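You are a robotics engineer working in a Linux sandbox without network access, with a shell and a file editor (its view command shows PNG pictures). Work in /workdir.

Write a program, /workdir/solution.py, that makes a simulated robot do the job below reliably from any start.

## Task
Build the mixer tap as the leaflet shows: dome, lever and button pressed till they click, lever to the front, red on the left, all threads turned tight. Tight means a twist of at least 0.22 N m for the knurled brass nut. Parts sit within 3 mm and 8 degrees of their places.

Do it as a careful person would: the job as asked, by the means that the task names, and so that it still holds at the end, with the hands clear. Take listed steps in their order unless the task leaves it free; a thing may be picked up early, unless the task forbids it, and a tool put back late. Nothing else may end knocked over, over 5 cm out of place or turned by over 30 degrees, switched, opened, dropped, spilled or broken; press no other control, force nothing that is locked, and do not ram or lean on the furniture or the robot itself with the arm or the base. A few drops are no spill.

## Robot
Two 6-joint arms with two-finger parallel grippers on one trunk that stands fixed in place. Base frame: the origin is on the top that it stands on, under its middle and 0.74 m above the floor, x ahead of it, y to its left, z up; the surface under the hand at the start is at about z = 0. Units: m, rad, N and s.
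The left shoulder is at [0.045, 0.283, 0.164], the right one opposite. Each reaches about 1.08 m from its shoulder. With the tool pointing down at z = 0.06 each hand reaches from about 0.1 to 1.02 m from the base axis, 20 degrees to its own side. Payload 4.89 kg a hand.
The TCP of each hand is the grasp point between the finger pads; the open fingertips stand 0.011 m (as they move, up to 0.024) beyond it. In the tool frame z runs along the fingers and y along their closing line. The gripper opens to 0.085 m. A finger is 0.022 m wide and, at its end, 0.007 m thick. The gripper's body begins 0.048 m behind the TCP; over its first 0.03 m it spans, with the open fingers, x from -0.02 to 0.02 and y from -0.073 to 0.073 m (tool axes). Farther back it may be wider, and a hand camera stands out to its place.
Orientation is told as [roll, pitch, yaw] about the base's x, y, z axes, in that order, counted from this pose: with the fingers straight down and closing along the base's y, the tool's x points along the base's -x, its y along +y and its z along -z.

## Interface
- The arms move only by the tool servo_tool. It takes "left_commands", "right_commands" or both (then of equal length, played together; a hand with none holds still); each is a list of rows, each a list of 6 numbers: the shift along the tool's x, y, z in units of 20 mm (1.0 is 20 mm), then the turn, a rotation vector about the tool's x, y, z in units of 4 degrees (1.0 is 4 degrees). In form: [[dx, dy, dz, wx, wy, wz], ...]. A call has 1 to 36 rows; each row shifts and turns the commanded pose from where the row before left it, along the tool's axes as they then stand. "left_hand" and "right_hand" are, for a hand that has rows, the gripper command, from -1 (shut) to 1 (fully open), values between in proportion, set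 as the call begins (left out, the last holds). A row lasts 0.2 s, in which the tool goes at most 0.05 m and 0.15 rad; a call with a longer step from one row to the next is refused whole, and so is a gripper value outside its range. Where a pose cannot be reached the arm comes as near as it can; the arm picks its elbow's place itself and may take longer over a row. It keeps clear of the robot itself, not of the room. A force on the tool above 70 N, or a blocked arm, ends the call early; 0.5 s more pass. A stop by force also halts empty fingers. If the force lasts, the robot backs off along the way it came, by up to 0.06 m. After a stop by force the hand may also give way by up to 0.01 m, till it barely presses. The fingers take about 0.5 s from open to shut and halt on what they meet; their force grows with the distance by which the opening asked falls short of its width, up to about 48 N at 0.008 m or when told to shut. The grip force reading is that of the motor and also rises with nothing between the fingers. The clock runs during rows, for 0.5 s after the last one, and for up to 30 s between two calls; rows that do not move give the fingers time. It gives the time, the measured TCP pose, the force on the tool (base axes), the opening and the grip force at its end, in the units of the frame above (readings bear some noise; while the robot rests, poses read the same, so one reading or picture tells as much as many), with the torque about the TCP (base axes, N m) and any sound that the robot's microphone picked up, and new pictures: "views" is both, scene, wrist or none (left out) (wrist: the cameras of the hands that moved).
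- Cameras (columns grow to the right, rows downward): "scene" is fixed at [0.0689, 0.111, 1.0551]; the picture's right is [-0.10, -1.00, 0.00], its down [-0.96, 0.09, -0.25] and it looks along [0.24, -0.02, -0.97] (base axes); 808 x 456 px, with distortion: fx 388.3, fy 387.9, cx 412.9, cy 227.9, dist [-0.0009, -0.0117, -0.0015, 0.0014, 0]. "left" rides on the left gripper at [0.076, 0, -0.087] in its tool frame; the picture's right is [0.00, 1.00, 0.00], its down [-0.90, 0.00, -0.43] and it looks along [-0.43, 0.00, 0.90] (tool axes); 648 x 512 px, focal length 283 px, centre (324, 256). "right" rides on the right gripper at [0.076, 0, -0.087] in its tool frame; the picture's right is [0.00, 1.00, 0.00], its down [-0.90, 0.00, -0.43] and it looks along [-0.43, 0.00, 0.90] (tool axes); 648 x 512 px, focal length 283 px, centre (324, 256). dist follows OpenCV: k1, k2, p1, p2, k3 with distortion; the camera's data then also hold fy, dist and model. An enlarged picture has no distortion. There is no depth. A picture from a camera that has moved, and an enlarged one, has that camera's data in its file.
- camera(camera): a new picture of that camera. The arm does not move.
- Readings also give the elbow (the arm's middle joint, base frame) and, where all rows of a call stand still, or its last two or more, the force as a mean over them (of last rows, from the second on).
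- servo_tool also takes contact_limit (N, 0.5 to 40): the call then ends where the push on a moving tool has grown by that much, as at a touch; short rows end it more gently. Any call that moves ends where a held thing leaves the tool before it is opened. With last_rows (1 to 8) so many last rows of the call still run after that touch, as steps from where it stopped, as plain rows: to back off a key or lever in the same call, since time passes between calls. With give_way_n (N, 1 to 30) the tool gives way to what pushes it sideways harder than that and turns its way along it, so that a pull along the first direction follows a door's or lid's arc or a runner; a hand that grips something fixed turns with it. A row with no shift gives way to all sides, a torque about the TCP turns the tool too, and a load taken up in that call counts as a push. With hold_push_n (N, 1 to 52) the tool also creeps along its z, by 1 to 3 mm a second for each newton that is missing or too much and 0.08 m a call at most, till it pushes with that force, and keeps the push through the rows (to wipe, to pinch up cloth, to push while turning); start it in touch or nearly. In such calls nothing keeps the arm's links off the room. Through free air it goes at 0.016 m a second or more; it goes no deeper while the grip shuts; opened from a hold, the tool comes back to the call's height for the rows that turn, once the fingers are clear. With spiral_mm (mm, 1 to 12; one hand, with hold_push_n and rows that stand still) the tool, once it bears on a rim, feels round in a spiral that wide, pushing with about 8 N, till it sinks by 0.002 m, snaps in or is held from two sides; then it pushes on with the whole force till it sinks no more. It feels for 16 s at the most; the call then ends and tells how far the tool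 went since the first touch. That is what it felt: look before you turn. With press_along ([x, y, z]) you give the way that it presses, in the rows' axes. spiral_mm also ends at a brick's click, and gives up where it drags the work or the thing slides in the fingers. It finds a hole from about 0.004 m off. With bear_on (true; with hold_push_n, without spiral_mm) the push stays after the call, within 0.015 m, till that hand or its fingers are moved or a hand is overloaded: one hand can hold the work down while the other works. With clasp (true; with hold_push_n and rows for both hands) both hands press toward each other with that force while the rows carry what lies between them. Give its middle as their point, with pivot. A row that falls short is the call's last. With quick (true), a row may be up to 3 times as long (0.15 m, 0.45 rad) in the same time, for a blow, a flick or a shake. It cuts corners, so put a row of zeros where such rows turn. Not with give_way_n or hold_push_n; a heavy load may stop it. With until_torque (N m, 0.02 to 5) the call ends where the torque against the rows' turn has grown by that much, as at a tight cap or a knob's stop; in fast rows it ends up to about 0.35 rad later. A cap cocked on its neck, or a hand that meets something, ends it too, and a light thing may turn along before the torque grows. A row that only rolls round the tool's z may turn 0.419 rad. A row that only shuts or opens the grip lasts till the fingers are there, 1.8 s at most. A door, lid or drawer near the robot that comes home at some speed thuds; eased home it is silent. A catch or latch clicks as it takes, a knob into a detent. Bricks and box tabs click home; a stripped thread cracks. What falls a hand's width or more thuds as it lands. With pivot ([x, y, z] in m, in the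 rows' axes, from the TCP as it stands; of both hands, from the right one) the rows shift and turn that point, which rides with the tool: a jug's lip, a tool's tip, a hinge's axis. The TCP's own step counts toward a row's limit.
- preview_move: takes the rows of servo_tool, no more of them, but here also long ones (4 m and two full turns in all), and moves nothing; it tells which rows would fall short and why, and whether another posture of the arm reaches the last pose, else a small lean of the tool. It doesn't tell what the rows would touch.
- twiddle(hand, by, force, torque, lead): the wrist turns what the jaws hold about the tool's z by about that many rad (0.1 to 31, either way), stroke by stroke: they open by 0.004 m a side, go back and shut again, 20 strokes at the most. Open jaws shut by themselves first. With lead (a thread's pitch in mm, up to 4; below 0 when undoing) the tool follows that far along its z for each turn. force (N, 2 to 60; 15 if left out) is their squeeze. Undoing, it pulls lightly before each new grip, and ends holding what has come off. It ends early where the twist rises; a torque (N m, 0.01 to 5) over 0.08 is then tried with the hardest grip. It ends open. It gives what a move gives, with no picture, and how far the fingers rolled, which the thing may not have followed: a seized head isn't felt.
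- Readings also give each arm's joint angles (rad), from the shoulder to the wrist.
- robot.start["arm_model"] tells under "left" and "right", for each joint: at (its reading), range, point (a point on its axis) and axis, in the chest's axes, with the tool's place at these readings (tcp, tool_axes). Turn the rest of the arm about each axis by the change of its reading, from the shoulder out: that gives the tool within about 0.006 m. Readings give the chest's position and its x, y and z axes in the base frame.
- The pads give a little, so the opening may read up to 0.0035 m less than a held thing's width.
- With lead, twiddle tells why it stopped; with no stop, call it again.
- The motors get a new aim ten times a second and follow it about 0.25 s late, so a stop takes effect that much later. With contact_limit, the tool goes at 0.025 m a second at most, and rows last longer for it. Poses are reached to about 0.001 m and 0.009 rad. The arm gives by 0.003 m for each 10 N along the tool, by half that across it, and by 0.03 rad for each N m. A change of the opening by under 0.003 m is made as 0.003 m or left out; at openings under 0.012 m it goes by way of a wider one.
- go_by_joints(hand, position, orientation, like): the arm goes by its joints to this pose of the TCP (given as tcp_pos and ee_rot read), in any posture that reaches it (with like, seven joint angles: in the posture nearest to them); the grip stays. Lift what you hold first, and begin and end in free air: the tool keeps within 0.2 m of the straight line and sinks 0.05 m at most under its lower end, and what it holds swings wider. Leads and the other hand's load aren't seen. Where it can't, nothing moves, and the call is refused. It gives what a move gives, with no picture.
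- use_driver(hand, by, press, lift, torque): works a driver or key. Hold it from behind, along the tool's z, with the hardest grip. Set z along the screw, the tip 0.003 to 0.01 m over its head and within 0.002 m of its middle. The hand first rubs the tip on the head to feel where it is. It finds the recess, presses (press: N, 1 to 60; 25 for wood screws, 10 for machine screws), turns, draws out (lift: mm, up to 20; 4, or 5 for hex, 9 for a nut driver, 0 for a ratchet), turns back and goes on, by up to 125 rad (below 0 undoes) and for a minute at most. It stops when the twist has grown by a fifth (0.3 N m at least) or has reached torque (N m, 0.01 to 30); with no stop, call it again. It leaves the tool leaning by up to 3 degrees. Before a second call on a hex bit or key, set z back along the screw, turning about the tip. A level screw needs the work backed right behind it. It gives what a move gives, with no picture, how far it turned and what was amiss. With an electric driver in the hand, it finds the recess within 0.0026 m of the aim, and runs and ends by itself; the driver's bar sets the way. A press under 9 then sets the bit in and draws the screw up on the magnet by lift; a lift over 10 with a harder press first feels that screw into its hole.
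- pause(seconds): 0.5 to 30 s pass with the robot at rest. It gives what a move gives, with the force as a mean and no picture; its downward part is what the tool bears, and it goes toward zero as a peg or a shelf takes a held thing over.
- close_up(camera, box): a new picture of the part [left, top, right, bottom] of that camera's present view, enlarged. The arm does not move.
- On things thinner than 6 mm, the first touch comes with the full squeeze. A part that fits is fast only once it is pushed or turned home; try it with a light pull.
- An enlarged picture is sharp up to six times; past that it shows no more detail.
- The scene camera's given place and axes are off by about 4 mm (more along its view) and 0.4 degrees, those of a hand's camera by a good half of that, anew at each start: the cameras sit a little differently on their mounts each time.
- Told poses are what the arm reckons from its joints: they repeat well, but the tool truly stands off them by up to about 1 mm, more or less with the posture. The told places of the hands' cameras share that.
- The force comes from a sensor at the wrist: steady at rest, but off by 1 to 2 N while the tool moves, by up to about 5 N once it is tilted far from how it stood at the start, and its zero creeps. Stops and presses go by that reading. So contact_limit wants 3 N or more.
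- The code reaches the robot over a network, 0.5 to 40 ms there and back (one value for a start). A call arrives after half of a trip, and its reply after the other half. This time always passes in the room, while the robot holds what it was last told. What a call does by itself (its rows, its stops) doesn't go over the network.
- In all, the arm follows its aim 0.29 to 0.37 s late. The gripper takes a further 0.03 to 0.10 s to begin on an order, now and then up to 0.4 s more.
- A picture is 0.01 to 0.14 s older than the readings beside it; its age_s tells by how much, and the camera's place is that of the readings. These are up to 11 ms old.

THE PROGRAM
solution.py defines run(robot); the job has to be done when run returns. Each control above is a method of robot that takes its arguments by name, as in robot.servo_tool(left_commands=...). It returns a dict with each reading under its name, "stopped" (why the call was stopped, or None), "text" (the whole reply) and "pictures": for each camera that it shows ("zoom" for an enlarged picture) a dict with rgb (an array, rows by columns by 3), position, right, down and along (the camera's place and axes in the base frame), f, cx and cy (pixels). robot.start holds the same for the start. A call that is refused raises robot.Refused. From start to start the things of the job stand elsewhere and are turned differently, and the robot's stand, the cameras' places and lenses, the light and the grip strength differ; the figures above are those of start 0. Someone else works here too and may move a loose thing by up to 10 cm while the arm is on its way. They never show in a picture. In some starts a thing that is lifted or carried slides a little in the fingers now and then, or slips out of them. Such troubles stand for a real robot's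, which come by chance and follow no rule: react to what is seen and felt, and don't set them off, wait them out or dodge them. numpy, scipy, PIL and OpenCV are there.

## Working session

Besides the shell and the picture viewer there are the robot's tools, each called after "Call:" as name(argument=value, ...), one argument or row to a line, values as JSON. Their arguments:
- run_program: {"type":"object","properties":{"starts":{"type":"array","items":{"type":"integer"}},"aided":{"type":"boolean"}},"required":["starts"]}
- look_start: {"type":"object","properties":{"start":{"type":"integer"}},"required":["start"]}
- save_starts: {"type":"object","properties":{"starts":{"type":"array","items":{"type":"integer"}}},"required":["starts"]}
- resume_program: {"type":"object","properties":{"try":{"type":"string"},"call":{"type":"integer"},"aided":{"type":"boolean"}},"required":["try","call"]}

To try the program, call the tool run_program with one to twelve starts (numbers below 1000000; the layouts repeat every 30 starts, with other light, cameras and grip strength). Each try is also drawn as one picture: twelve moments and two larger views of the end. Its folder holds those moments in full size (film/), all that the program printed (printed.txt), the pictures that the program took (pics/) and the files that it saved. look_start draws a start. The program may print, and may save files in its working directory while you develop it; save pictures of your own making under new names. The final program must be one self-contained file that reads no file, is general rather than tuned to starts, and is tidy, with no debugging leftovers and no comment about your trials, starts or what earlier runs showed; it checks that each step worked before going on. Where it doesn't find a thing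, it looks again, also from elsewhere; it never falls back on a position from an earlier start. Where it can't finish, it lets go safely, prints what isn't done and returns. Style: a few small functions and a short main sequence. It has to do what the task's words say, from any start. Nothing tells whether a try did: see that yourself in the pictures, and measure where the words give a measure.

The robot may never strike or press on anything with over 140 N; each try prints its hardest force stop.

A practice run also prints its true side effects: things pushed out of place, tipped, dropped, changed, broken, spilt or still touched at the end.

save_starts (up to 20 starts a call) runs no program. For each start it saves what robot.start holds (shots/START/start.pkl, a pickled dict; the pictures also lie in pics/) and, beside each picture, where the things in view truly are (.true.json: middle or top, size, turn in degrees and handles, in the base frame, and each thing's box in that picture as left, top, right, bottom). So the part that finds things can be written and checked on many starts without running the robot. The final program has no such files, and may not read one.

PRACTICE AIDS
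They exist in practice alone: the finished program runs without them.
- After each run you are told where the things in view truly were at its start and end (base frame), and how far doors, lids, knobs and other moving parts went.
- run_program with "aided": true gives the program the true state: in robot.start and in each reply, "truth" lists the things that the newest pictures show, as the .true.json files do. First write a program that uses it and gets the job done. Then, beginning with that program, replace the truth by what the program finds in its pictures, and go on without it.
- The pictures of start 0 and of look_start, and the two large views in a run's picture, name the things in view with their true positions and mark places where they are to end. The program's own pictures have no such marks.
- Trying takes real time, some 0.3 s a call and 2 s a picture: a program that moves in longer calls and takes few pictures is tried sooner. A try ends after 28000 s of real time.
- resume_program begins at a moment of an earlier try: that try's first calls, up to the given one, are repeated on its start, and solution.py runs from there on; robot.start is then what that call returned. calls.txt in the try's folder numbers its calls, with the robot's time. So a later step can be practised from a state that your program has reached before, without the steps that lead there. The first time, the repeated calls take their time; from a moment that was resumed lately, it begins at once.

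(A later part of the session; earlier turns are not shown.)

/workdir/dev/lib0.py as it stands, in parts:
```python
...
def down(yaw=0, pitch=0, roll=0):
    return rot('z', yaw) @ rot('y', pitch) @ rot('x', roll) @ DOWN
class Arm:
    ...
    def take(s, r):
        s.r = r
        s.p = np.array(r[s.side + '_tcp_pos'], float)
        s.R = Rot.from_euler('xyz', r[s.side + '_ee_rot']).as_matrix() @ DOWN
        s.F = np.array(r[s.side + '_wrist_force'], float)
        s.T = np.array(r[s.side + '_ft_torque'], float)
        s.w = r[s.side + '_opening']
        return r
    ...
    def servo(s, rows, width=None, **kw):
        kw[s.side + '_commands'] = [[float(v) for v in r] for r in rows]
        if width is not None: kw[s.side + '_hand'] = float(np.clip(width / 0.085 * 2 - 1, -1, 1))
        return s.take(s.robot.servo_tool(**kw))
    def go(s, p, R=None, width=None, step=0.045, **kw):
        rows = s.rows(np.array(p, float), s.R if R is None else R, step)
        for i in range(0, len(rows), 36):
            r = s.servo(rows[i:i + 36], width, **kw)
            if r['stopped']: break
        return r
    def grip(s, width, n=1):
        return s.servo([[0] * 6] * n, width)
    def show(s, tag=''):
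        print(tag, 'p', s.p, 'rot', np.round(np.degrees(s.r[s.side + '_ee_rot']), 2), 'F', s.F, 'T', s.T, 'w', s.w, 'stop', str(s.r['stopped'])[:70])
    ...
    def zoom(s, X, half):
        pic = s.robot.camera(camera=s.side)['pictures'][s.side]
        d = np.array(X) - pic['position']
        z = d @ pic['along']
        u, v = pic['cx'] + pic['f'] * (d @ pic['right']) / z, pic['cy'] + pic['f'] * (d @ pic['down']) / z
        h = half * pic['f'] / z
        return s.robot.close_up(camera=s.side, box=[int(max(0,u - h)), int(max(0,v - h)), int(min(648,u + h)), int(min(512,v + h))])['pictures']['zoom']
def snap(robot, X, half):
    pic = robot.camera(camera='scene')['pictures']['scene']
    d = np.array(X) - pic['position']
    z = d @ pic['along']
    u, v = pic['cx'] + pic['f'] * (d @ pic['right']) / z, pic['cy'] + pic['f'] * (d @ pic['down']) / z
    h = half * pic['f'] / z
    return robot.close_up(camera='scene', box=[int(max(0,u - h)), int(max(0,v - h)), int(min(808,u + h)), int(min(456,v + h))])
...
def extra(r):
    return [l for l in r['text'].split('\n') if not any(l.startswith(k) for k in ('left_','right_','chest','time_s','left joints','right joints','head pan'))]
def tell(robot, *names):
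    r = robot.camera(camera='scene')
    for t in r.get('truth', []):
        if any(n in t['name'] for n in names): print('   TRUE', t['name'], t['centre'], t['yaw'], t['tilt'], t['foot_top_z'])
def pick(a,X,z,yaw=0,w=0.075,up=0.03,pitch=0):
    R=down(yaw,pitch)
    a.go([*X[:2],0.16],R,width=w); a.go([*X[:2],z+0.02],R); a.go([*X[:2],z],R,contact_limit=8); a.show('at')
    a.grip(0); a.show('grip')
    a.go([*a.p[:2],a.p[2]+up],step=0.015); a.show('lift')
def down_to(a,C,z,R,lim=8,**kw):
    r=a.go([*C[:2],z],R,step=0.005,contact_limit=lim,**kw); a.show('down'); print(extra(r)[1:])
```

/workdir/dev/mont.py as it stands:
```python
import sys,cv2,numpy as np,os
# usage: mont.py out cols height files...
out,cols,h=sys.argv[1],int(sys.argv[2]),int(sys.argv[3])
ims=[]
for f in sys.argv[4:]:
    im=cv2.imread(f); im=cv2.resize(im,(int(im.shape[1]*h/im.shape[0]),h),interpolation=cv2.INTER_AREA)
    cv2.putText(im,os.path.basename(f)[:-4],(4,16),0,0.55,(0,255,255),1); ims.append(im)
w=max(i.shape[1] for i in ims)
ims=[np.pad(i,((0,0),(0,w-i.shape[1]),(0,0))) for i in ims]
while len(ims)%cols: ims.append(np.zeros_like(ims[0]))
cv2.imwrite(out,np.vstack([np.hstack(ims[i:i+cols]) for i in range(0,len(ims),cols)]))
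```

View /tmp/a.png

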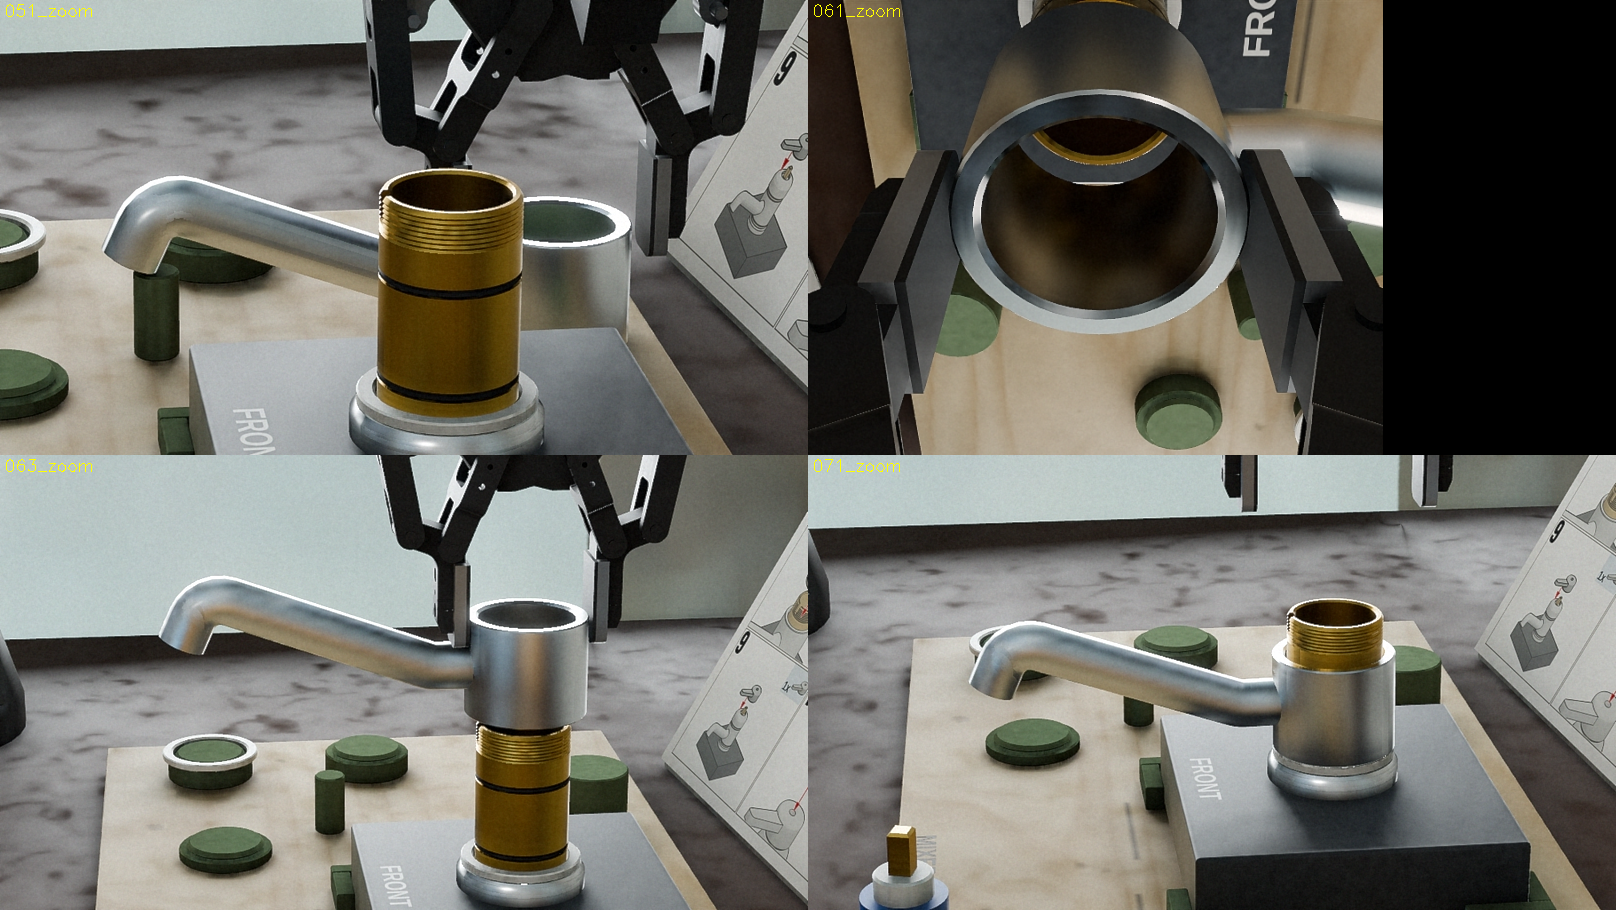

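```bash
cd /workdir; tail -1 runs/011_start5/calls.txt; cat dev/lib0.py > solution.py; cat >> solution.py <<'E'
def run(robot):
    L, Rr = Arm(robot,'left'), Arm(robot,'right')
    B=np.array([0.34,0.02,0]); C=B+[0.045,0,0]
    X=B+[-0.09,0.255,0]
    L.go([*X[:2],0.2],down(0))
    pick(L,X,0.044)
    if L.w<0.05: return
    L.go([*X[:2],0.18],down(0)); L.go([*C[:2],0.18],down(0)); L.go([*C[:2],0.151],down(0)); L.show('over')
    down_to(L,C,0.12,down(0))
    L.grip(0.066); L.go([*C[:2],0.22],down(0)); L.zoom([*C[:2],0.129],0.04); tell(robot,'glide')
    L.go([0.4,0.35,0.3])
    X=np.array([0.198,-0.072,0])
    Rr.go([0.3,-0.1,0.25],down(74))
    pick(Rr,X,0.086,yaw=74,w=0.03)
    Rr.go([*X[:2],0.23],down(74)); Rr.go([*C[:2],0.23],down(0)); Rr.go([*C[:2],0.205],down(0)); Rr.show('over')
    Rr.zoom([*C[:2],0.16],0.04)
    down_to(Rr,C,0.15,down(0))
    snap(robot,[*C[:2],0.14],0.05)
    r=Rr.servo([[0]*6]*5,hold_push_n=15); Rr.show('push'); print(extra(r))
    Rr.grip(0.03); Rr.go([*C[:2],0.24],down(0)); Rr.zoom([*C[:2],0.135],0.04); tell(robot,'cartr')
    X=B+[0.01,-0.15,0]
    Rr.go([*X[:2],0.24],down(0))
    pick(Rr,X,0.041,w=0.066)
    Rr.go([*X[:2],0.21],down(0)); Rr.go([*C[:2],0.21],down(0)); Rr.show('over')
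    Rr.zoom([*C[:2],0.19],0.04)
    down_to(Rr,C,0.13,down(0),lim=5)
    snap(robot,[*C[:2],0.14],0.05); tell(robot,'nut')
E
```

```text
61 59.4 s close_up
```

Call:
resume_program(
  try="011_start5",
  call=61,
  aided=true,
)

```text
start 5: the program ran to its end; ended at 114 s after 50 calls; force stops 0; side effects: mixer nut is still touched; picture: runs/012_start5/film.png
truly, at the start (base frame, m): tap base ring middle [0.255, 0.155, 0.026], turned -90.0 degrees; glide ring middle [0.25, 0.275, 0.029], turned -90.0 degrees; tap spout middle [0.386, 0.185, 0.049], turned -90.0 degrees; glide ring middle [0.34, 0.275, 0.029], turned -90.0 degrees; tap cartridge middle [0.198, -0.072, 0.046], turned -16.0 degrees; knurled brass nut middle [0.35, -0.13, 0.026], turned -90.0 degrees; tap dome middle [0.445, -0.13, 0.032], turned -90.0 degrees; tap lever middle [0.404, -0.235, 0.038], turned -90.0 degrees; hot and cold button middle [0.255, -0.225, 0.029], turned -90.0 degrees; tap leaflet middle [0.639, 0.104, 0.133], turned -84.0 degrees; tap body middle [0.385, 0.02, 0.072], turned -90.0 degrees; tap kit board middle [0.34, 0.02, 0.023], turned -90.0 degrees
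truly, at the end (base frame, m): tap base ring middle [0.385, 0.02, 0.058], turned -90.0 degrees; glide ring middle [0.385, 0.02, 0.113], turned -89.0 degrees; tap spout middle [0.319, 0.02, 0.1], turned -90.0 degrees; glide ring middle [0.385, 0.02, 0.065], turned -90.0 degrees; tap cartridge middle [0.384, 0.02, 0.139], turned -90.0 degrees; knurled brass nut middle [0.385, 0.02, 0.139], turned -90.0 degrees; tap dome middle [0.445, -0.13, 0.032], turned -90.0 degrees; tap lever middle [0.404, -0.235, 0.038], turned -90.0 degrees; hot and cold button middle [0.255, -0.225, 0.029], turned -90.0 degrees; tap body middle [0.385, 0.02, 0.072], turned -90.0 degrees; tap kit board middle [0.34, 0.02, 0.023], turned -90.0 degrees; tap leaflet middle [0.639, 0.104, 0.133], turned -84.0 degrees
at p [0.2501 0.275  0.0446] rot [ 0.11 -0.17 -0.4 ] F [0.1 0.2 0.6] T [-0.03  0.    0.02] w 0.0755 stop None
grip p [0.2501 0.275  0.0448] rot [ 0.11 -0.17 -0.4 ] F [ 0.2 -0.3  0.4] T [0.06 0.01 0.01] w 0.054 stop None
lift p [0.2499 0.2749 0.0747] rot [ 0.11 -0.17 -0.4 ] F [ 0.6  0.5 -0.7] T [-0.07  0.08  0.  ] w 0.054 stop None
over p [0.3857 0.0207 0.1518] rot [-0.17  0.11  0.17] F [0.5 0.  0. ] T [0.   0.06 0.02] w 0.054 stop None
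down p [0.3854 0.0197 0.1313] rot [-0.11  0.17  0.11] F [0.7 0.  1. ] T [-0.01  0.08  0.02] w 0.054 stop stopped in row 7 (left hand): the force on the tool changed by as much
[]
   TRUE glide ring [0.385, 0.02, 0.113] -89.0 1 [0.111, 0.116]
   TRUE glide ring [0.385, 0.02, 0.065] -90.0 1 [0.063, 0.068]
at p [ 0.1979 -0.0722  0.0861] rot [ 0.4   0.   74.03] F [-0.5 -0.2  0.1] T [ 0.02 -0.06  0.02] w 0.0305 stop None
grip p [ 0.1979 -0.0722  0.0862] rot [ 0.4   0.   74.03] F [-0.5 -0.1  0.1] T [-0.01 -0.06  0.01] w 0.0088 stop None
lift p [ 0.1978 -0.0712  0.1163] rot [ 0.4   0.   74.03] F [ 0.1 -0.4 -1. ] T [0.05 0.04 0.  ] w 0.0088 stop None
over p [0.3844 0.0202 0.2051] rot [ 0.23 -0.11  0.29] F [ 0.  -0.8 -0.6] T [0.1  0.03 0.03] w 0.0088 stop None
down p [0.3837 0.0197 0.1865] rot [0.11 0.29 0.29] F [ 0.  -0.2 -3.9] T [0.01 0.01 0.01] w 0.0088 stop stopped in row 6 (right hand): the force on the tool changed by as muc
[]
push p [0.3841 0.02   0.181 ] rot [0.11 0.52 0.29] F [-5.3 -2.1 10.6] T [-0.1   0.2   0.03] w 0.0088 stop None
[]
   TRUE tap cartridge [0.384, 0.02, 0.141] -90.0 1 [0.11, 0.172]
at p [ 0.3504 -0.1297  0.0411] rot [-0.11 -0.06 -0.23] F [-0.4 -0.2  0.3] T [ 0.04 -0.07  0.02] w 0.066 stop None
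grip p [ 0.3503 -0.1298  0.0413] rot [-0.11 -0.06 -0.23] F [-0.2 -0.5 -0.3] T [ 0.04 -0.02  0.03] w 0.05 stop None
lift p [ 0.3506 -0.1298  0.0708] rot [-0.11  0.   -0.23] F [ 0.3 -0.2 -0.9] T [0.04 0.04 0.01] w 0.05 stop None
over p [0.385  0.0201 0.21  ] rot [0.11 0.06 0.29] F [-0.2 -0.8 -0.9] T [ 0.13 -0.04  0.02] w 0.05 stop None
down p [0.3854 0.0202 0.1541] rot [0.23 0.06 0.29] F [ 0.1  0.1 -1.1] T [-0.01  0.02  0.03] w 0.05 stop stopped in row 14 (right hand): the force on the tool changed by as mu
[]
   TRUE knurled brass nut [0.385, 0.02, 0.139] -90.0 0 [0.132, 0.147]
```

```bash
cd /workdir; d=$(ls -d runs/* | tail -1); tail -1 $d/calls.txt; python3 dev/mont.py /tmp/a.png 3 400 $(ls $d/pics/*zoom.png | tail -6)
```

```text
111 113.7 s camera
```

View /tmp/a.png

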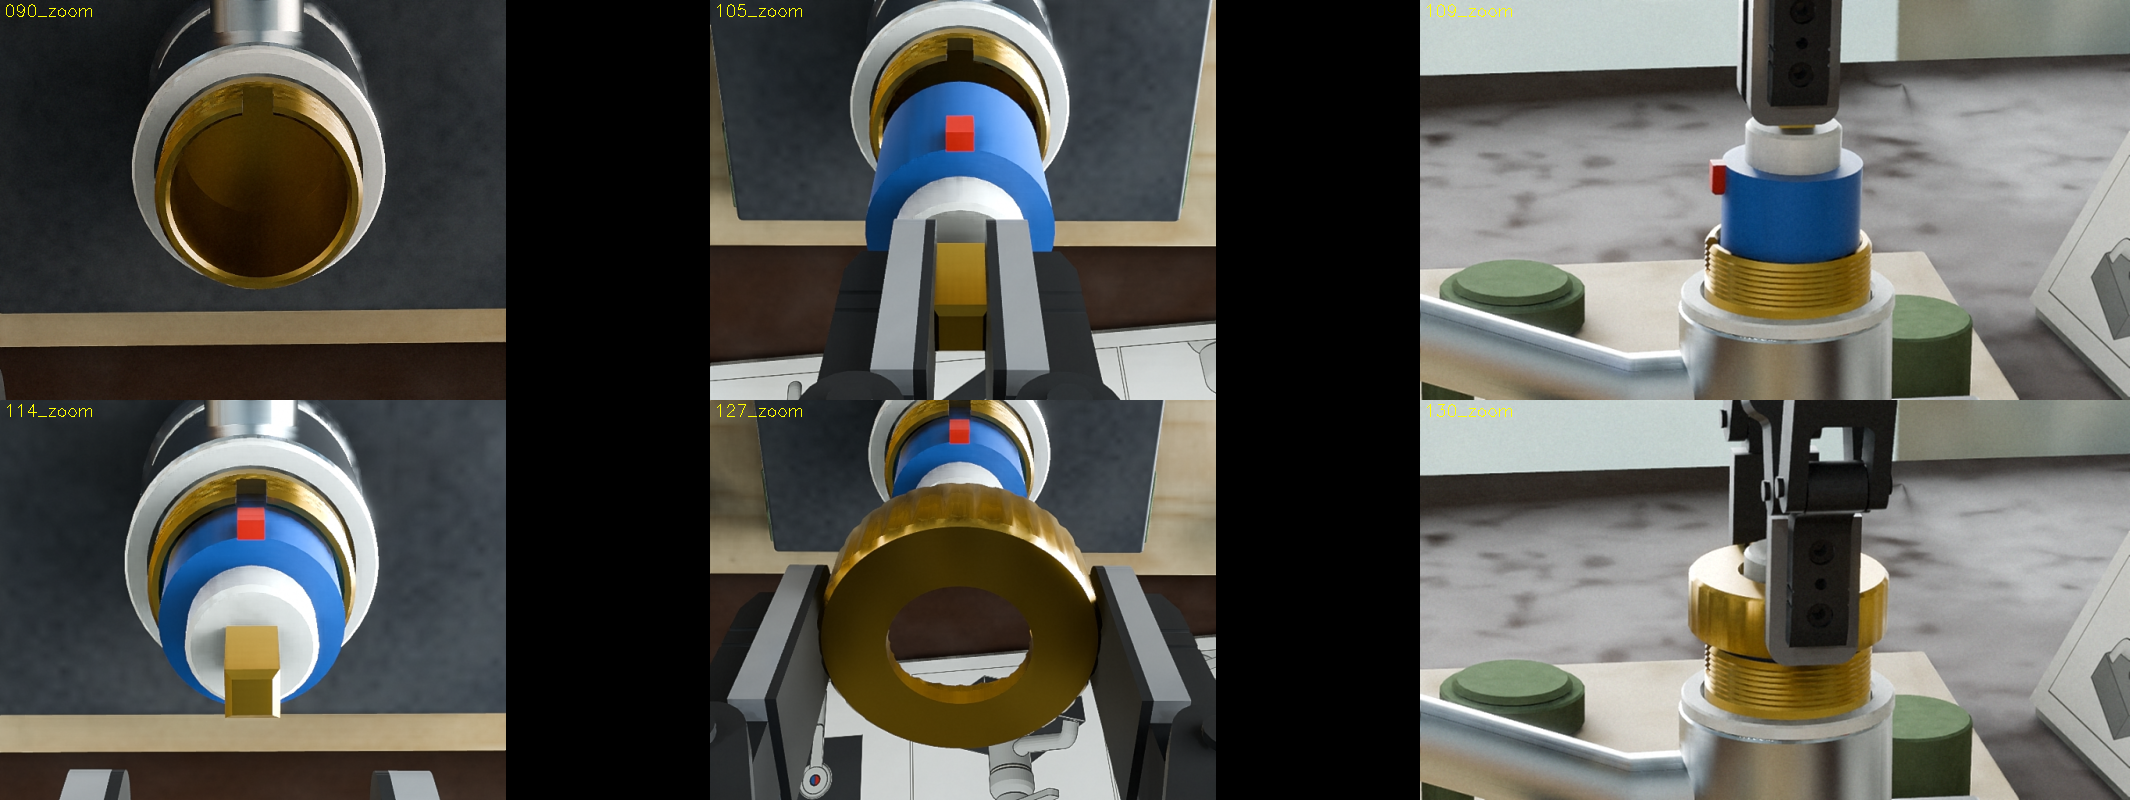

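```bash
cd /workdir; sed -n 76,100p runs/012_start5/calls.txt | tr '\n' ';'; cat dev/lib0.py > solution.py; cat >> solution.py <<'E'
def run(robot):
    L, Rr = Arm(robot,'left'), Arm(robot,'right')
    B=np.array([0.34,0.02,0]); C=B+[0.045,0,0]
    Rr.show('start')
    for i in range(22):
        Rr.servo([[0,0,0.1,0,0,0]]); Rr.show(str(i))
        if Rr.F[2]>35: break
    snap(robot,[*C[:2],0.14],0.05); tell(robot,'cartr')
E
```

```text
76 77.9 s camera;77 80.1 s servo_tool;78 82.7 s servo_tool;79 84.2 s servo_tool;80 85.2 s servo_tool;81 86.6 s servo_tool;82 87.6 s servo_tool;83 88.7 s servo_tool;84 89.9 s servo_tool;85 92.5 s servo_tool;86 93.4 s servo_tool;87 93.4 s camera;88 93.4 s close_up;89 95.2 s servo_tool;90 95.2 s camera;91 95.2 s close_up;92 96.9 s servo_tool;93 98.3 s servo_tool;94 99.3 s servo_tool;95 99.3 s camera;96 99.4 s close_up;97 99.4 s camera;98 101.0 s servo_tool;99 102.0 s servo_tool;100 103.2 s servo_tool;
```

Call:
resume_program(
  try="012_start5",
  call=86,
  aided=true,
)

```text
start 5: the program ran to its end; ended at 112 s after 25 calls; force stops 0; side effects: mixer cartridge is still touched; picture: runs/013_start5/film.png
truly, at the start (base frame, m): tap base ring middle [0.255, 0.155, 0.026], turned -90.0 degrees; glide ring middle [0.25, 0.275, 0.029], turned -90.0 degrees; tap spout middle [0.386, 0.185, 0.049], turned -90.0 degrees; glide ring middle [0.34, 0.275, 0.029], turned -90.0 degrees; tap cartridge middle [0.198, -0.072, 0.046], turned -16.0 degrees; knurled brass nut middle [0.35, -0.13, 0.026], turned -90.0 degrees; tap dome middle [0.445, -0.13, 0.032], turned -90.0 degrees; tap lever middle [0.404, -0.235, 0.038], turned -90.0 degrees; hot and cold button middle [0.255, -0.225, 0.029], turned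 -90.0 degrees; tap leaflet middle [0.639, 0.104, 0.133], turned -84.0 degrees; tap body middle [0.385, 0.02, 0.072], turned -90.0 degrees; tap kit board middle [0.34, 0.02, 0.023], turned -90.0 degrees
truly, at the end (base frame, m): tap base ring middle [0.385, 0.02, 0.058], turned -90.0 degrees; glide ring middle [0.385, 0.02, 0.113], turned -89.0 degrees; tap spout middle [0.319, 0.02, 0.1], turned -90.0 degrees; glide ring middle [0.386, 0.02, 0.065], turned -90.0 degrees; tap cartridge middle [0.384, 0.02, 0.126], turned -90.0 degrees; knurled brass nut middle [0.35, -0.13, 0.026], turned -90.0 degrees; tap dome middle [0.445, -0.13, 0.032], turned -90.0 degrees; tap lever middle [0.404, -0.235, 0.038], turned -90.0 degrees; hot and cold button middle [0.255, -0.225, 0.029], turned -90.0 degrees; tap body middle [0.385, 0.02, 0.072], turned -90.0 degrees; tap kit board middle [0.34, 0.02, 0.023], turned -90.0 degrees; tap leaflet middle [0.639, 0.104, 0.133], turned -84.0 degrees
 0.02   0.2051] rot [ 0.17 -0.11  0.29] F [ 0.  -0.8 -0.6] T [0.1  0.03 0.03] w 0.0088 stop None
0 p [0.3841 0.0201 0.203 ] rot [0.11 0.   0.23] F [-0.1 -0.8 -0.5] T [ 0.14 -0.01  0.01] w 0.0088 stop None
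1 p [0.3842 0.0201 0.2008] rot [0.11 0.   0.23] F [ 0.2 -0.8  0.1] T [0.13 0.03 0.02] w 0.0088 stop None
2 p [0.3843 0.0201 0.1997] rot [0.11 0.   0.23] F [-0.4 -0.9 -0.4] T [ 0.12 -0.05  0.02] w 0.0088 stop None
3 p [0.384  0.0202 0.1981] rot [0.11 0.   0.23] F [-0.9 -0.7  1.2] T [0.13 0.06 0.03] w 0.0088 stop None
4 p [0.3841 0.0202 0.1981] rot [0.11 0.23 0.29] F [-4.1 -1.7  7.8] T [0.11 0.17 0.02] w 0.0088 stop None
5 p [0.3836 0.0201 0.1922] rot [0.23 0.23 0.29] F [-2.6 -0.2 -0.7] T [0.09 0.19 0.03] w 0.0088 stop None
6 p [0.384  0.02   0.1913] rot [0.17 0.4  0.34] F [-3.8 -0.5  1.4] T [0.1  0.19 0.04] w 0.0088 stop None
7 p [0.3842 0.0199 0.1889] rot [0.23 0.29 0.29] F [-3.6  0.   0.8] T [0.04 0.17 0.04] w 0.0088 stop None
8 p [0.384  0.0199 0.1885] rot [0.23 0.17 0.29] F [-3.9  0.1  2.7] T [0.01 0.13 0.02] w 0.0088 stop None
9 p [0.3841 0.0201 0.1878] rot [0.23 0.29 0.29] F [-4.  -0.6  6.1] T [0.02 0.21 0.03] w 0.0088 stop None
10 p [0.3837 0.0199 0.1856] rot [0.17 0.06 0.23] F [-2.  -0.3  5.3] T [0.01 0.04 0.02] w 0.0088 stop None
11 p [0.3841 0.02   0.1845] rot [0.17 0.17 0.34] F [-3.8 -0.5  6.8] T [0.01 0.19 0.02] w 0.0088 stop None
12 p [0.3838 0.02   0.1834] rot [0.11 0.   0.23] F [-2.8 -1.7 10.1] T [0.01 0.1  0.01] w 0.0088 stop None
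13 p [0.3839 0.02   0.1815] rot [0.11 0.17 0.34] F [-5.8 -1.4 10.3] T [-0.04  0.08  0.02] w 0.0088 stop None
14 p [0.3839 0.0201 0.1798] rot [0.11 0.   0.23] F [-3.3 -2.1  9.6] T [-0.02  0.13  0.03] w 0.0088 stop None
15 p [0.3841 0.0201 0.1782] rot [0.11 0.17 0.34] F [-5.5 -2.5 10.9] T [0.04 0.24 0.03] w 0.0088 stop None
16 p [0.3841 0.0202 0.1758] rot [0.11 0.17 0.34] F [-5.6 -1.6 10.2] T [-0.04  0.19  0.02] w 0.0088 stop None
17 p [0.3838 0.0198 0.1737] rot [0.11 0.   0.23] F [-2.5 -1.5  9.3] T [0.   0.13 0.01] w 0.0088 stop None
18 p [0.384  0.02   0.1717] rot [0.17 0.17 0.34] F [-5.4 -1.7 10.4] T [0.04 0.12 0.03] w 0.0088 stop None
19 p [0.384  0.0199 0.1697] rot [0.17 0.17 0.34] F [-5.6 -1.3 10.6] T [0.   0.13 0.01] w 0.0088 stop None
20 p [0.3837 0.0199 0.1676] rot [0.11 0.   0.23] F [-3.9 -2.2 10. ] T [0.03 0.08 0.02] w 0.0088 stop None
21 p [0.3838 0.0201 0.1666] rot [0.11 0.06 0.34] F [-6.  -2.4 13.7] T [0.02 0.16 0.02] w 0.0088 stop None
   TRUE tap cartridge [0.384, 0.02, 0.126] -90.0 1 [0.095, 0.158]
```

```bash
cd /workdir; d=$(ls -d runs/* | tail -1); tail -1 $d/calls.txt; cat $d/printed.txt | head -12
```

```text
111 111.7 s camera
start p [0.3843 0.02   0.2051] rot [ 0.17 -0.11  0.29] F [ 0.  -0.8 -0.6] T [0.1  0.03 0.03] w 0.0088 stop None
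0 p [0.3841 0.0201 0.203 ] rot [0.11 0.   0.23] F [-0.1 -0.8 -0.5] T [ 0.14 -0.01  0.01] w 0.0088 stop None
1 p [0.3842 0.0201 0.2008] rot [0.11 0.   0.23] F [ 0.2 -0.8  0.1] T [0.13 0.03 0.02] w 0.0088 stop None
2 p [0.3843 0.0201 0.1997] rot [0.11 0.   0.23] F [-0.4 -0.9 -0.4] T [ 0.12 -0.05  0.02] w 0.0088 stop None
3 p [0.384  0.0202 0.1981] rot [0.11 0.   0.23] F [-0.9 -0.7  1.2] T [0.13 0.06 0.03] w 0.0088 stop None
4 p [0.3841 0.0202 0.1981] rot [0.11 0.23 0.29] F [-4.1 -1.7  7.8] T [0.11 0.17 0.02] w 0.0088 stop None
5 p [0.3836 0.0201 0.1922] rot [0.23 0.23 0.29] F [-2.6 -0.2 -0.7] T [0.09 0.19 0.03] w 0.0088 stop None
6 p [0.384  0.02   0.1913] rot [0.17 0.4  0.34] F [-3.8 -0.5  1.4] T [0.1  0.19 0.04] w 0.0088 stop None
7 p [0.3842 0.0199 0.1889] rot [0.23 0.29 0.29] F [-3.6  0.   0.8] T [0.04 0.17 0.04] w 0.0088 stop None
8 p [0.384  0.0199 0.1885] rot [0.23 0.17 0.29] F [-3.9  0.1  2.7] T [0.01 0.13 0.02] w 0.0088 stop None
9 p [0.3841 0.0201 0.1878] rot [0.23 0.29 0.29] F [-4.  -0.6  6.1] T [0.02 0.21 0.03] w 0.0088 stop None
10 p [0.3837 0.0199 0.1856] rot [0.17 0.06 0.23] F [-2.  -0.3  5.3] T [0.01 0.04 0.02] w 0.0088 stop None
```

```bash
cd /workdir; cat dev/lib0.py > solution.py; cat >> solution.py <<'E'
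def run(robot):
    L, Rr = Arm(robot,'left'), Arm(robot,'right')
    B=np.array([0.34,0.02,0]); C=B+[0.045,0,0]
    r=Rr.servo([[0]*6]*8,hold_push_n=30); Rr.show('push'); print(extra(r))
    Rr.grip(0.03); Rr.go([*C[:2],0.24],down(0)); Rr.zoom([*C[:2],0.135],0.04); tell(robot,'cartr')
    X=B+[0.01,-0.15,0]
    Rr.go([*X[:2],0.24],down(0))
    pick(Rr,X,0.041,w=0.066)
    Rr.go([*X[:2],0.21],down(0)); Rr.go([*C[:2],0.21],down(0)); Rr.go([*C[:2],0.185],down(0)); Rr.show('over')
    down_to(Rr,C,0.13,down(0),lim=5)
    r=Rr.servo([[0]*6]*5,hold_push_n=6); Rr.show('push'); print(extra(r))
    snap(robot,[*C[:2],0.14],0.05); tell(robot,'nut')
    for i in range(4):
        r=Rr.take(robot.twiddle(hand='right',by=6.28,force=30,torque=0.4,lead=1.5)); Rr.show('twiddle'); print(extra(r)); tell(robot,'nut')
    snap(robot,[*C[:2],0.14],0.05)
E
```

```text
(no output)
```

Call:
resume_program(
  try="013_start5",
  call=111,
  aided=true,
)

```text
start 5: the program ran to its end; ended at 238 s after 30 calls; force stops 0; side effects: none; picture: runs/014_start5/film.png
truly, at the start (base frame, m): tap base ring middle [0.255, 0.155, 0.026], turned -90.0 degrees; glide ring middle [0.25, 0.275, 0.029], turned -90.0 degrees; tap spout middle [0.386, 0.185, 0.049], turned -90.0 degrees; glide ring middle [0.34, 0.275, 0.029], turned -90.0 degrees; tap cartridge middle [0.198, -0.072, 0.046], turned -16.0 degrees; knurled brass nut middle [0.35, -0.13, 0.026], turned -90.0 degrees; tap dome middle [0.445, -0.13, 0.032], turned -90.0 degrees; tap lever middle [0.404, -0.235, 0.038], turned -90.0 degrees; hot and cold button middle [0.255, -0.225, 0.029], turned -90.0 degrees; tap leaflet middle [0.639, 0.104, 0.133], turned -84.0 degrees; tap body middle [0.385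, 0.02, 0.072], turned -90.0 degrees; tap kit board middle [0.34, 0.02, 0.023], turned -90.0 degrees
truly, at the end (base frame, m): tap base ring middle [0.385, 0.02, 0.058], turned -90.0 degrees; glide ring middle [0.385, 0.02, 0.113], turned -90.0 degrees; tap spout middle [0.319, 0.02, 0.1], turned -90.0 degrees; glide ring middle [0.386, 0.02, 0.065], turned -90.0 degrees; tap cartridge middle [0.384, 0.02, 0.126], turned -90.0 degrees; knurled brass nut middle [0.385, 0.02, 0.125], turned -98.0 degrees; tap dome middle [0.445, -0.13, 0.032], turned -90.0 degrees; tap lever middle [0.404, -0.235, 0.038], turned -90.0 degrees; hot and cold button middle [0.255, -0.225, 0.029], turned -90.0 degrees; tap body middle [0.385, 0.02, 0.072], turned -90.0 degrees; tap kit board middle [0.34, 0.02, 0.023], turned -90.0 degrees; tap leaflet middle [0.639, 0.104, 0.133], turned -84.0 degrees
push p [0.3837 0.0201 0.1663] rot [ 0.11 -0.23  0.17] F [-9.8 -5.1 29.3] T [-0.04  0.08  0.  ] w 0.0088 stop None
[]
   TRUE tap cartridge [0.384, 0.02, 0.126] -90.0 0 [0.095, 0.158]
at p [ 0.3506 -0.1303  0.0405] rot [-0.11  0.   -0.23] F [-0.8 -0.1  0.3] T [ 0.01 -0.13  0.03] w 0.066 stop None
grip p [ 0.3504 -0.1303  0.0407] rot [ 0.    0.   -0.23] F [-0.4 -0.8  0.3] T [ 0.12 -0.05  0.02] w 0.05 stop None
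lift p [ 0.3505 -0.1304  0.0705] rot [ 0.    0.   -0.23] F [-0.7 -0.1 -2.2] T [ 0.02 -0.09  0.01] w 0.05 stop None
over p [0.3848 0.0196 0.1848] rot [0.   0.   0.29] F [-0.4 -0.6 -1. ] T [ 0.1  -0.05  0.02] w 0.05 stop None
down p [0.3857 0.0198 0.1435] rot [ 0.   -0.17 -0.29] F [-0.3 -0.5  1.2] T [ 0.1  -0.09  0.02] w 0.05 stop stopped in row 10 (right hand): the force on the tool changed by as mu
[]
push p [0.3857 0.0199 0.1435] rot [ 0.   -0.17 -0.17] F [-1.1 -1.6  5.3] T [ 0.1  -0.03  0.01] w 0.05 stop None
[]
   TRUE knurled brass nut [0.385, 0.02, 0.129] -90.0 0 [0.122, 0.137]
twiddle p [0.3852 0.0197 0.1417] rot [ 0.11 -0.63  0.17] F [-0.1 -0.4 -0.6] T [ 0.07 -0.01  0.02] w 0.074 stop None
['fingers rolled: 6.283', 'strokes: 4']
   TRUE knurled brass nut [0.385, 0.02, 0.128] -90.0 0 [0.12, 0.135]
twiddle p [0.3852 0.0202 0.1407] rot [-0.52 -0.8   0.4 ] F [ 0.  -0.5 -0.5] T [0.07 0.01 0.04] w 0.0745 stop None
['fingers rolled: 6.283', 'strokes: 4']
   TRUE knurled brass nut [0.385, 0.02, 0.126] -90.0 0 [0.119, 0.134]
twiddle p [0.3849 0.0199 0.1397] rot [-0.52 -0.52  0.52] F [-0.5  0.1 -0.2] T [ 0.   -0.04  0.02] w 0.0745 stop None
['fingers rolled: 6.283', 'strokes: 4']
   TRUE knurled brass nut [0.385, 0.02, 0.125] -89.0 0 [0.117, 0.132]
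twiddle p [0.3847 0.0199 0.14  ] rot [ -0.23  -0.69 -19.77] F [-0.5 -0.3 -0.4] T [ 0.04 -0.06  0.03] w 0.0745 stop the twist at the wrist rose to the torque asked for
['fingers rolled: 0.244', 'strokes: 2', 'stopped: the twist at the wrist rose to the torque asked for']
   TRUE knurled brass nut [0.385, 0.02, 0.125] -98.0 0 [0.117, 0.132]
```

```bash
cd /workdir; d=$(ls -d runs/* | tail -1); tail -32 $d/calls.txt | tr '\n' ';'; cat $d/printed.txt | head -12;  python3 dev/mont.py /tmp/a.png 3 400 $(ls $d/pics/*zoom.png | tail -3)
```

```text
110 111.7 s close_up;111 111.7 s camera;112 113.9 s servo_tool;113 115.8 s servo_tool;114 116.8 s servo_tool;115 116.8 s camera;116 116.9 s close_up;117 116.9 s camera;118 118.3 s servo_tool;119 119.4 s servo_tool;120 120.6 s servo_tool;121 122.0 s servo_tool;122 123.7 s servo_tool;123 124.7 s servo_tool;124 126.1 s servo_tool;125 127.6 s servo_tool;126 128.4 s servo_tool;127 131.0 s servo_tool;128 132.6 s servo_tool;129 132.6 s camera;130 132.7 s close_up;131 132.7 s camera;132 162.6 s twiddle;133 162.7 s camera;134 192.6 s twiddle;135 192.6 s camera;136 224.1 s twiddle;137 224.1 s camera;138 237.5 s twiddle;139 237.5 s camera;140 237.6 s camera;141 237.6 s close_up;push p [0.3837 0.0201 0.1663] rot [ 0.11 -0.23  0.17] F [-9.8 -5.1 29.3] T [-0.04  0.08  0.  ] w 0.0088 stop None
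[]
   TRUE tap cartridge [0.384, 0.02, 0.126] -90.0 0 [0.095, 0.158]
at p [ 0.3506 -0.1303  0.0405] rot [-0.11  0.   -0.23] F [-0.8 -0.1  0.3] T [ 0.01 -0.13  0.03] w 0.066 stop None
grip p [ 0.3504 -0.1303  0.0407] rot [ 0.    0.   -0.23] F [-0.4 -0.8  0.3] T [ 0.12 -0.05  0.02] w 0.05 stop None
lift p [ 0.3505 -0.1304  0.0705] rot [ 0.    0.   -0.23] F [-0.7 -0.1 -2.2] T [ 0.02 -0.09  0.01] w 0.05 stop None
over p [0.3848 0.0196 0.1848] rot [0.   0.   0.29] F [-0.4 -0.6 -1. ] T [ 0.1  -0.05  0.02] w 0.05 stop None
down p [0.3857 0.0198 0.1435] rot [ 0.   -0.17 -0.29] F [-0.3 -0.5  1.2] T [ 0.1  -0.09  0.02] w 0.05 stop stopped in row 10 (right hand): the force on the tool changed by as mu
[]
push p [0.3857 0.0199 0.1435] rot [ 0.   -0.17 -0.17] F [-1.1 -1.6  5.3] T [ 0.1  -0.03  0.01] w 0.05 stop None
[]
   TRUE knurled brass nut [0.385, 0.02, 0.129] -90.0 0 [0.122, 0.137]
```

View /tmp/a.png

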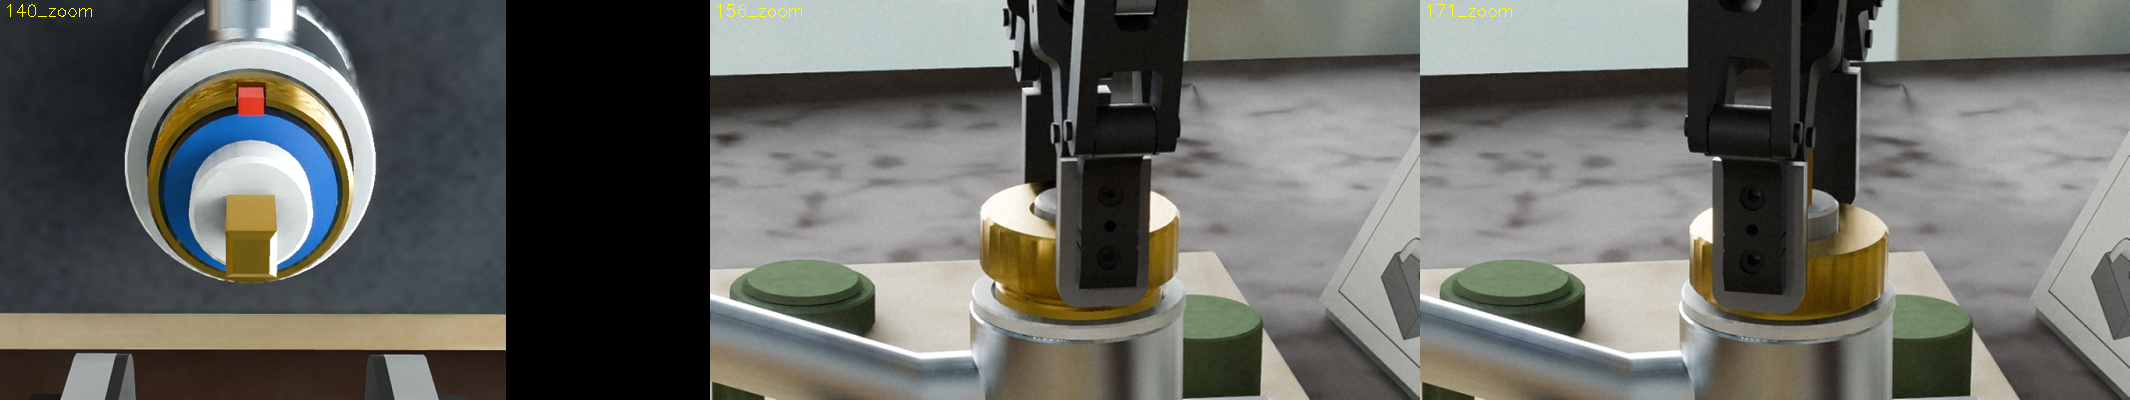

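```bash
cd /workdir; cat dev/lib0.py > solution.py; cat >> solution.py <<'E'
def creep(a,n,fmax,dz=0.05):
    for i in range(n):
        r=a.servo([[0,0,dz,0,0,0]]); print('  ',i,a.p,a.F,a.T,a.w,extra(r))
        if a.F[2]>fmax or 'click' in r['text']: break
def run(robot):
    L, Rr = Arm(robot,'left'), Arm(robot,'right')
    B=np.array([0.34,0.02,0]); C=B+[0.045,0,0]
    Rr.go([*C[:2],0.22],down(0))
    X=B+[0.105,-0.15,0]
    Rr.go([*X[:2],0.22],down(0))
    pick(Rr,X,0.040,w=0.072)
    Rr.go([*X[:2],0.21],down(0)); Rr.go([*C[:2],0.21],down(0)); Rr.go([*C[:2],0.185],down(0)); Rr.show('over')
    Rr.zoom([*C[:2],0.18],0.04)
    down_to(Rr,C,0.13,down(0),lim=5); tell(robot,'dome')
    creep(Rr,16,45,0.075)
    snap(robot,[*C[:2],0.14],0.05); tell(robot,'dome')
    Rr.grip(0.072); Rr.go([*C[:2],0.24],down(0)); Rr.zoom([*C[:2],0.135],0.04)
    X=B+[0.1,-0.255,0]
    Rr.go([*X[:2],0.24],down(0))
    pick(Rr,X,0.05,w=0.06); tell(robot,'lever')
    Rr.go([*X[:2],0.23],down(0)); Rr.go([*C[:2],0.23],down(0)); Rr.go([*C[:2],0.195],down(0)); Rr.show('over'); tell(robot,'lever')
    Rr.zoom([*C[:2],0.19],0.05)
    snap(robot,[*C[:2],0.17],0.08)
E
```

```text
(no output)
```

Call:
resume_program(
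  try="014_start5",
  call=141,
  aided=true,
)

```text
start 5: the program ran to its end; ended at 282 s after 52 calls; force stops 0; side effects: mixer lever is still touched; picture: runs/015_start5/film.png
truly, at the start (base frame, m): tap base ring middle [0.255, 0.155, 0.026], turned -90.0 degrees; glide ring middle [0.25, 0.275, 0.029], turned -90.0 degrees; tap spout middle [0.386, 0.185, 0.049], turned -90.0 degrees; glide ring middle [0.34, 0.275, 0.029], turned -90.0 degrees; tap cartridge middle [0.198, -0.072, 0.046], turned -16.0 degrees; knurled brass nut middle [0.35, -0.13, 0.026], turned -90.0 degrees; tap dome middle [0.445, -0.13, 0.032], turned -90.0 degrees; tap lever middle [0.404, -0.235, 0.038], turned -90.0 degrees; hot and cold button middle [0.255, -0.225, 0.029], turned -90.0 degrees; tap leaflet middle [0.639, 0.104, 0.133], turned -84.0 degrees; tap body middle [0.385, 0.02, 0.072], turned -90.0 degrees; tap kit board middle [0.34, 0.02, 0.023], turned -90.0 degrees
truly, at the end (base frame, m): tap base ring middle [0.386, 0.02, 0.058], turned -90.0 degrees; glide ring middle [0.385, 0.02, 0.113], turned -90.0 degrees; tap spout middle [0.319, 0.02, 0.1], turned -90.0 degrees; glide ring middle [0.386, 0.02, 0.065], turned -90.0 degrees; tap cartridge middle [0.384, 0.02, 0.126], turned -90.0 degrees; tap dome middle [0.385, 0.02, 0.129], turned -91.0 degrees; tap lever middle [0.35, 0.02, 0.183], turned -90.0 degrees; hot and cold button middle [0.255, -0.225, 0.029], turned -90.0 degrees; tap body middle [0.385, 0.02, 0.072], turned -90.0 degrees; tap kit board middle [0.34, 0.02, 0.023], turned -90.0 degrees; tap leaflet middle [0.639, 0.104, 0.133], turned -84.0 degrees
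F [ 0.1 -0.5  0.1] T [0.08 0.02 0.04] w 0.0712 stop None
grip p [ 0.4446 -0.1299  0.0399] rot [ 0.29 -0.11  0.29] F [ 0.  -0.6  0. ] T [ 0.06 -0.03  0.02] w 0.0568 stop None
lift p [ 0.4451 -0.1301  0.0702] rot [ 0.29 -0.11  0.29] F [ 0.1 -0.8 -1. ] T [0.11 0.   0.01] w 0.0568 stop None
over p [0.3852 0.0194 0.1852] rot [ 0.   -0.11  0.17] F [-0.7 -0.7 -0.5] T [ 0.12 -0.1   0.03] w 0.0568 stop None
down p [0.3852 0.0204 0.1524] rot [ 0.    0.   -0.29] F [-0.7 -0.8 -0.7] T [ 0.11 -0.08  0.01] w 0.0568 stop stopped in row 9 (right hand): the force on the tool changed by as muc
[]
   TRUE tap dome [0.386, 0.02, 0.144] -91.0 1 [0.131, 0.158]
   0 [0.3851 0.0202 0.1501] [-0.8 -1.  -1.1] [ 0.1  -0.09  0.02] 0.0568 []
   1 [0.3853 0.0202 0.1486] [-0.6 -0.2 -1.2] [ 0.03 -0.09  0.02] 0.0568 []
   2 [0.3852 0.0202 0.1476] [-0.6 -0.6 -0.9] [ 0.09 -0.08  0.02] 0.0568 []
   3 [0.3851 0.0202 0.1464] [-0.6 -0.6 -0.8] [ 0.08 -0.09  0.02] 0.0568 []
   4 [0.385  0.0202 0.1438] [-1.6 -0.9 -0.9] [ 0.11 -0.18  0.02] 0.0568 []
   5 [0.3852 0.0204 0.1426] [-1.4 -1.3 -0.3] [ 0.17 -0.16  0.03] 0.0568 []
   6 [0.3851 0.0201 0.1412] [-1.1 -0.9 -0.2] [ 0.12 -0.14  0.02] 0.0568 []
   7 [0.3849 0.0202 0.14  ] [-1.  -1.  -0.5] [ 0.13 -0.15  0.02] 0.0568 []
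   8 [0.385  0.0202 0.1387] [-0.6 -0.6  1.1] [ 0.06 -0.06  0.03] 0.0568 []
   9 [0.385  0.0202 0.1386] [-1.3 -1.4  4.4] [ 0.09 -0.09  0.01] 0.0568 []
   10 [0.3851 0.0202 0.1384] [-1.9 -2.   6.7] [ 0.11 -0.06  0.01] 0.0568 []
   11 [0.3851 0.0202 0.1384] [-2.3 -2.6  9.5] [ 0.1  -0.04  0.  ] 0.0568 []
   12 [0.3851 0.0202 0.1382] [-3.1 -3.2 14. ] [0.03 0.   0.  ] 0.0568 []
   13 [0.3849 0.0199 0.1372] [-4.1 -4.2 14.5] [0.03 0.   0.02] 0.0568 ['heard: snap']
   14 [0.3849 0.02   0.1372] [-4.2 -3.9 18.7] [-0.05  0.07  0.02] 0.0568 []
   15 [0.385  0.02   0.1368] [-4.7 -3.8 20.2] [-0.12  0.01  0.02] 0.0568 []
   TRUE tap dome [0.385, 0.02, 0.129] -91.0 0 [0.117, 0.142]
at p [ 0.4395 -0.2347  0.0505] rot [-0.11  0.29 -0.29] F [-0.4 -0.1 -0.3] T [ 0.02 -0.06  0.03] w 0.06 stop None
grip p [ 0.4399 -0.2347  0.0507] rot [-0.11  0.29 -0.29] F [-1.1 -0.1 -0.5] T [ 0.01 -0.08  0.03] w 0.044 stop None
lift p [ 0.4398 -0.235   0.081 ] rot [ 0.    0.29 -0.29] F [-0.1  0.2 -1.7] T [-0.03 -0.04  0.01] w 0.044 stop None
   TRUE tap lever [0.404, -0.235, 0.068] -90.0 0 [0.051, 0.086]
over p [0.3858 0.0202 0.1953] rot [0.   0.   0.11] F [-0.8  0.  -1.9] T [ 0.02 -0.11  0.02] w 0.044 stop None
   TRUE tap lever [0.35, 0.02, 0.183] -90.0 0 [0.166, 0.201]
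```

```bash
cd /workdir; d=$(ls -d runs/* | tail -1); tail -3 $d/calls.txt | tr '\n' ';'; cat $d/printed.txt | head -12;  python3 dev/mont.py /tmp/a.png 3 400 $(ls $d/pics/*zoom.png | tail -5)
```

```text
191 281.6 s close_up;192 281.6 s camera;193 281.6 s close_up;at p [ 0.4446 -0.1298  0.0397] rot [ 0.29 -0.11  0.29] F [ 0.1 -0.5  0.1] T [0.08 0.02 0.04] w 0.0712 stop None
grip p [ 0.4446 -0.1299  0.0399] rot [ 0.29 -0.11  0.29] F [ 0.  -0.6  0. ] T [ 0.06 -0.03  0.02] w 0.0568 stop None
lift p [ 0.4451 -0.1301  0.0702] rot [ 0.29 -0.11  0.29] F [ 0.1 -0.8 -1. ] T [0.11 0.   0.01] w 0.0568 stop None
over p [0.3852 0.0194 0.1852] rot [ 0.   -0.11  0.17] F [-0.7 -0.7 -0.5] T [ 0.12 -0.1   0.03] w 0.0568 stop None
down p [0.3852 0.0204 0.1524] rot [ 0.    0.   -0.29] F [-0.7 -0.8 -0.7] T [ 0.11 -0.08  0.01] w 0.0568 stop stopped in row 9 (right hand): the force on the tool changed by as muc
[]
   TRUE tap dome [0.386, 0.02, 0.144] -91.0 1 [0.131, 0.158]
   0 [0.3851 0.0202 0.1501] [-0.8 -1.  -1.1] [ 0.1  -0.09  0.02] 0.0568 []
   1 [0.3853 0.0202 0.1486] [-0.6 -0.2 -1.2] [ 0.03 -0.09  0.02] 0.0568 []
   2 [0.3852 0.0202 0.1476] [-0.6 -0.6 -0.9] [ 0.09 -0.08  0.02] 0.0568 []
   3 [0.3851 0.0202 0.1464] [-0.6 -0.6 -0.8] [ 0.08 -0.09  0.02] 0.0568 []
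   4 [0.385  0.0202 0.1438] [-1.6 -0.9 -0.9] [ 0.11 -0.18  0.02] 0.0568 []
```

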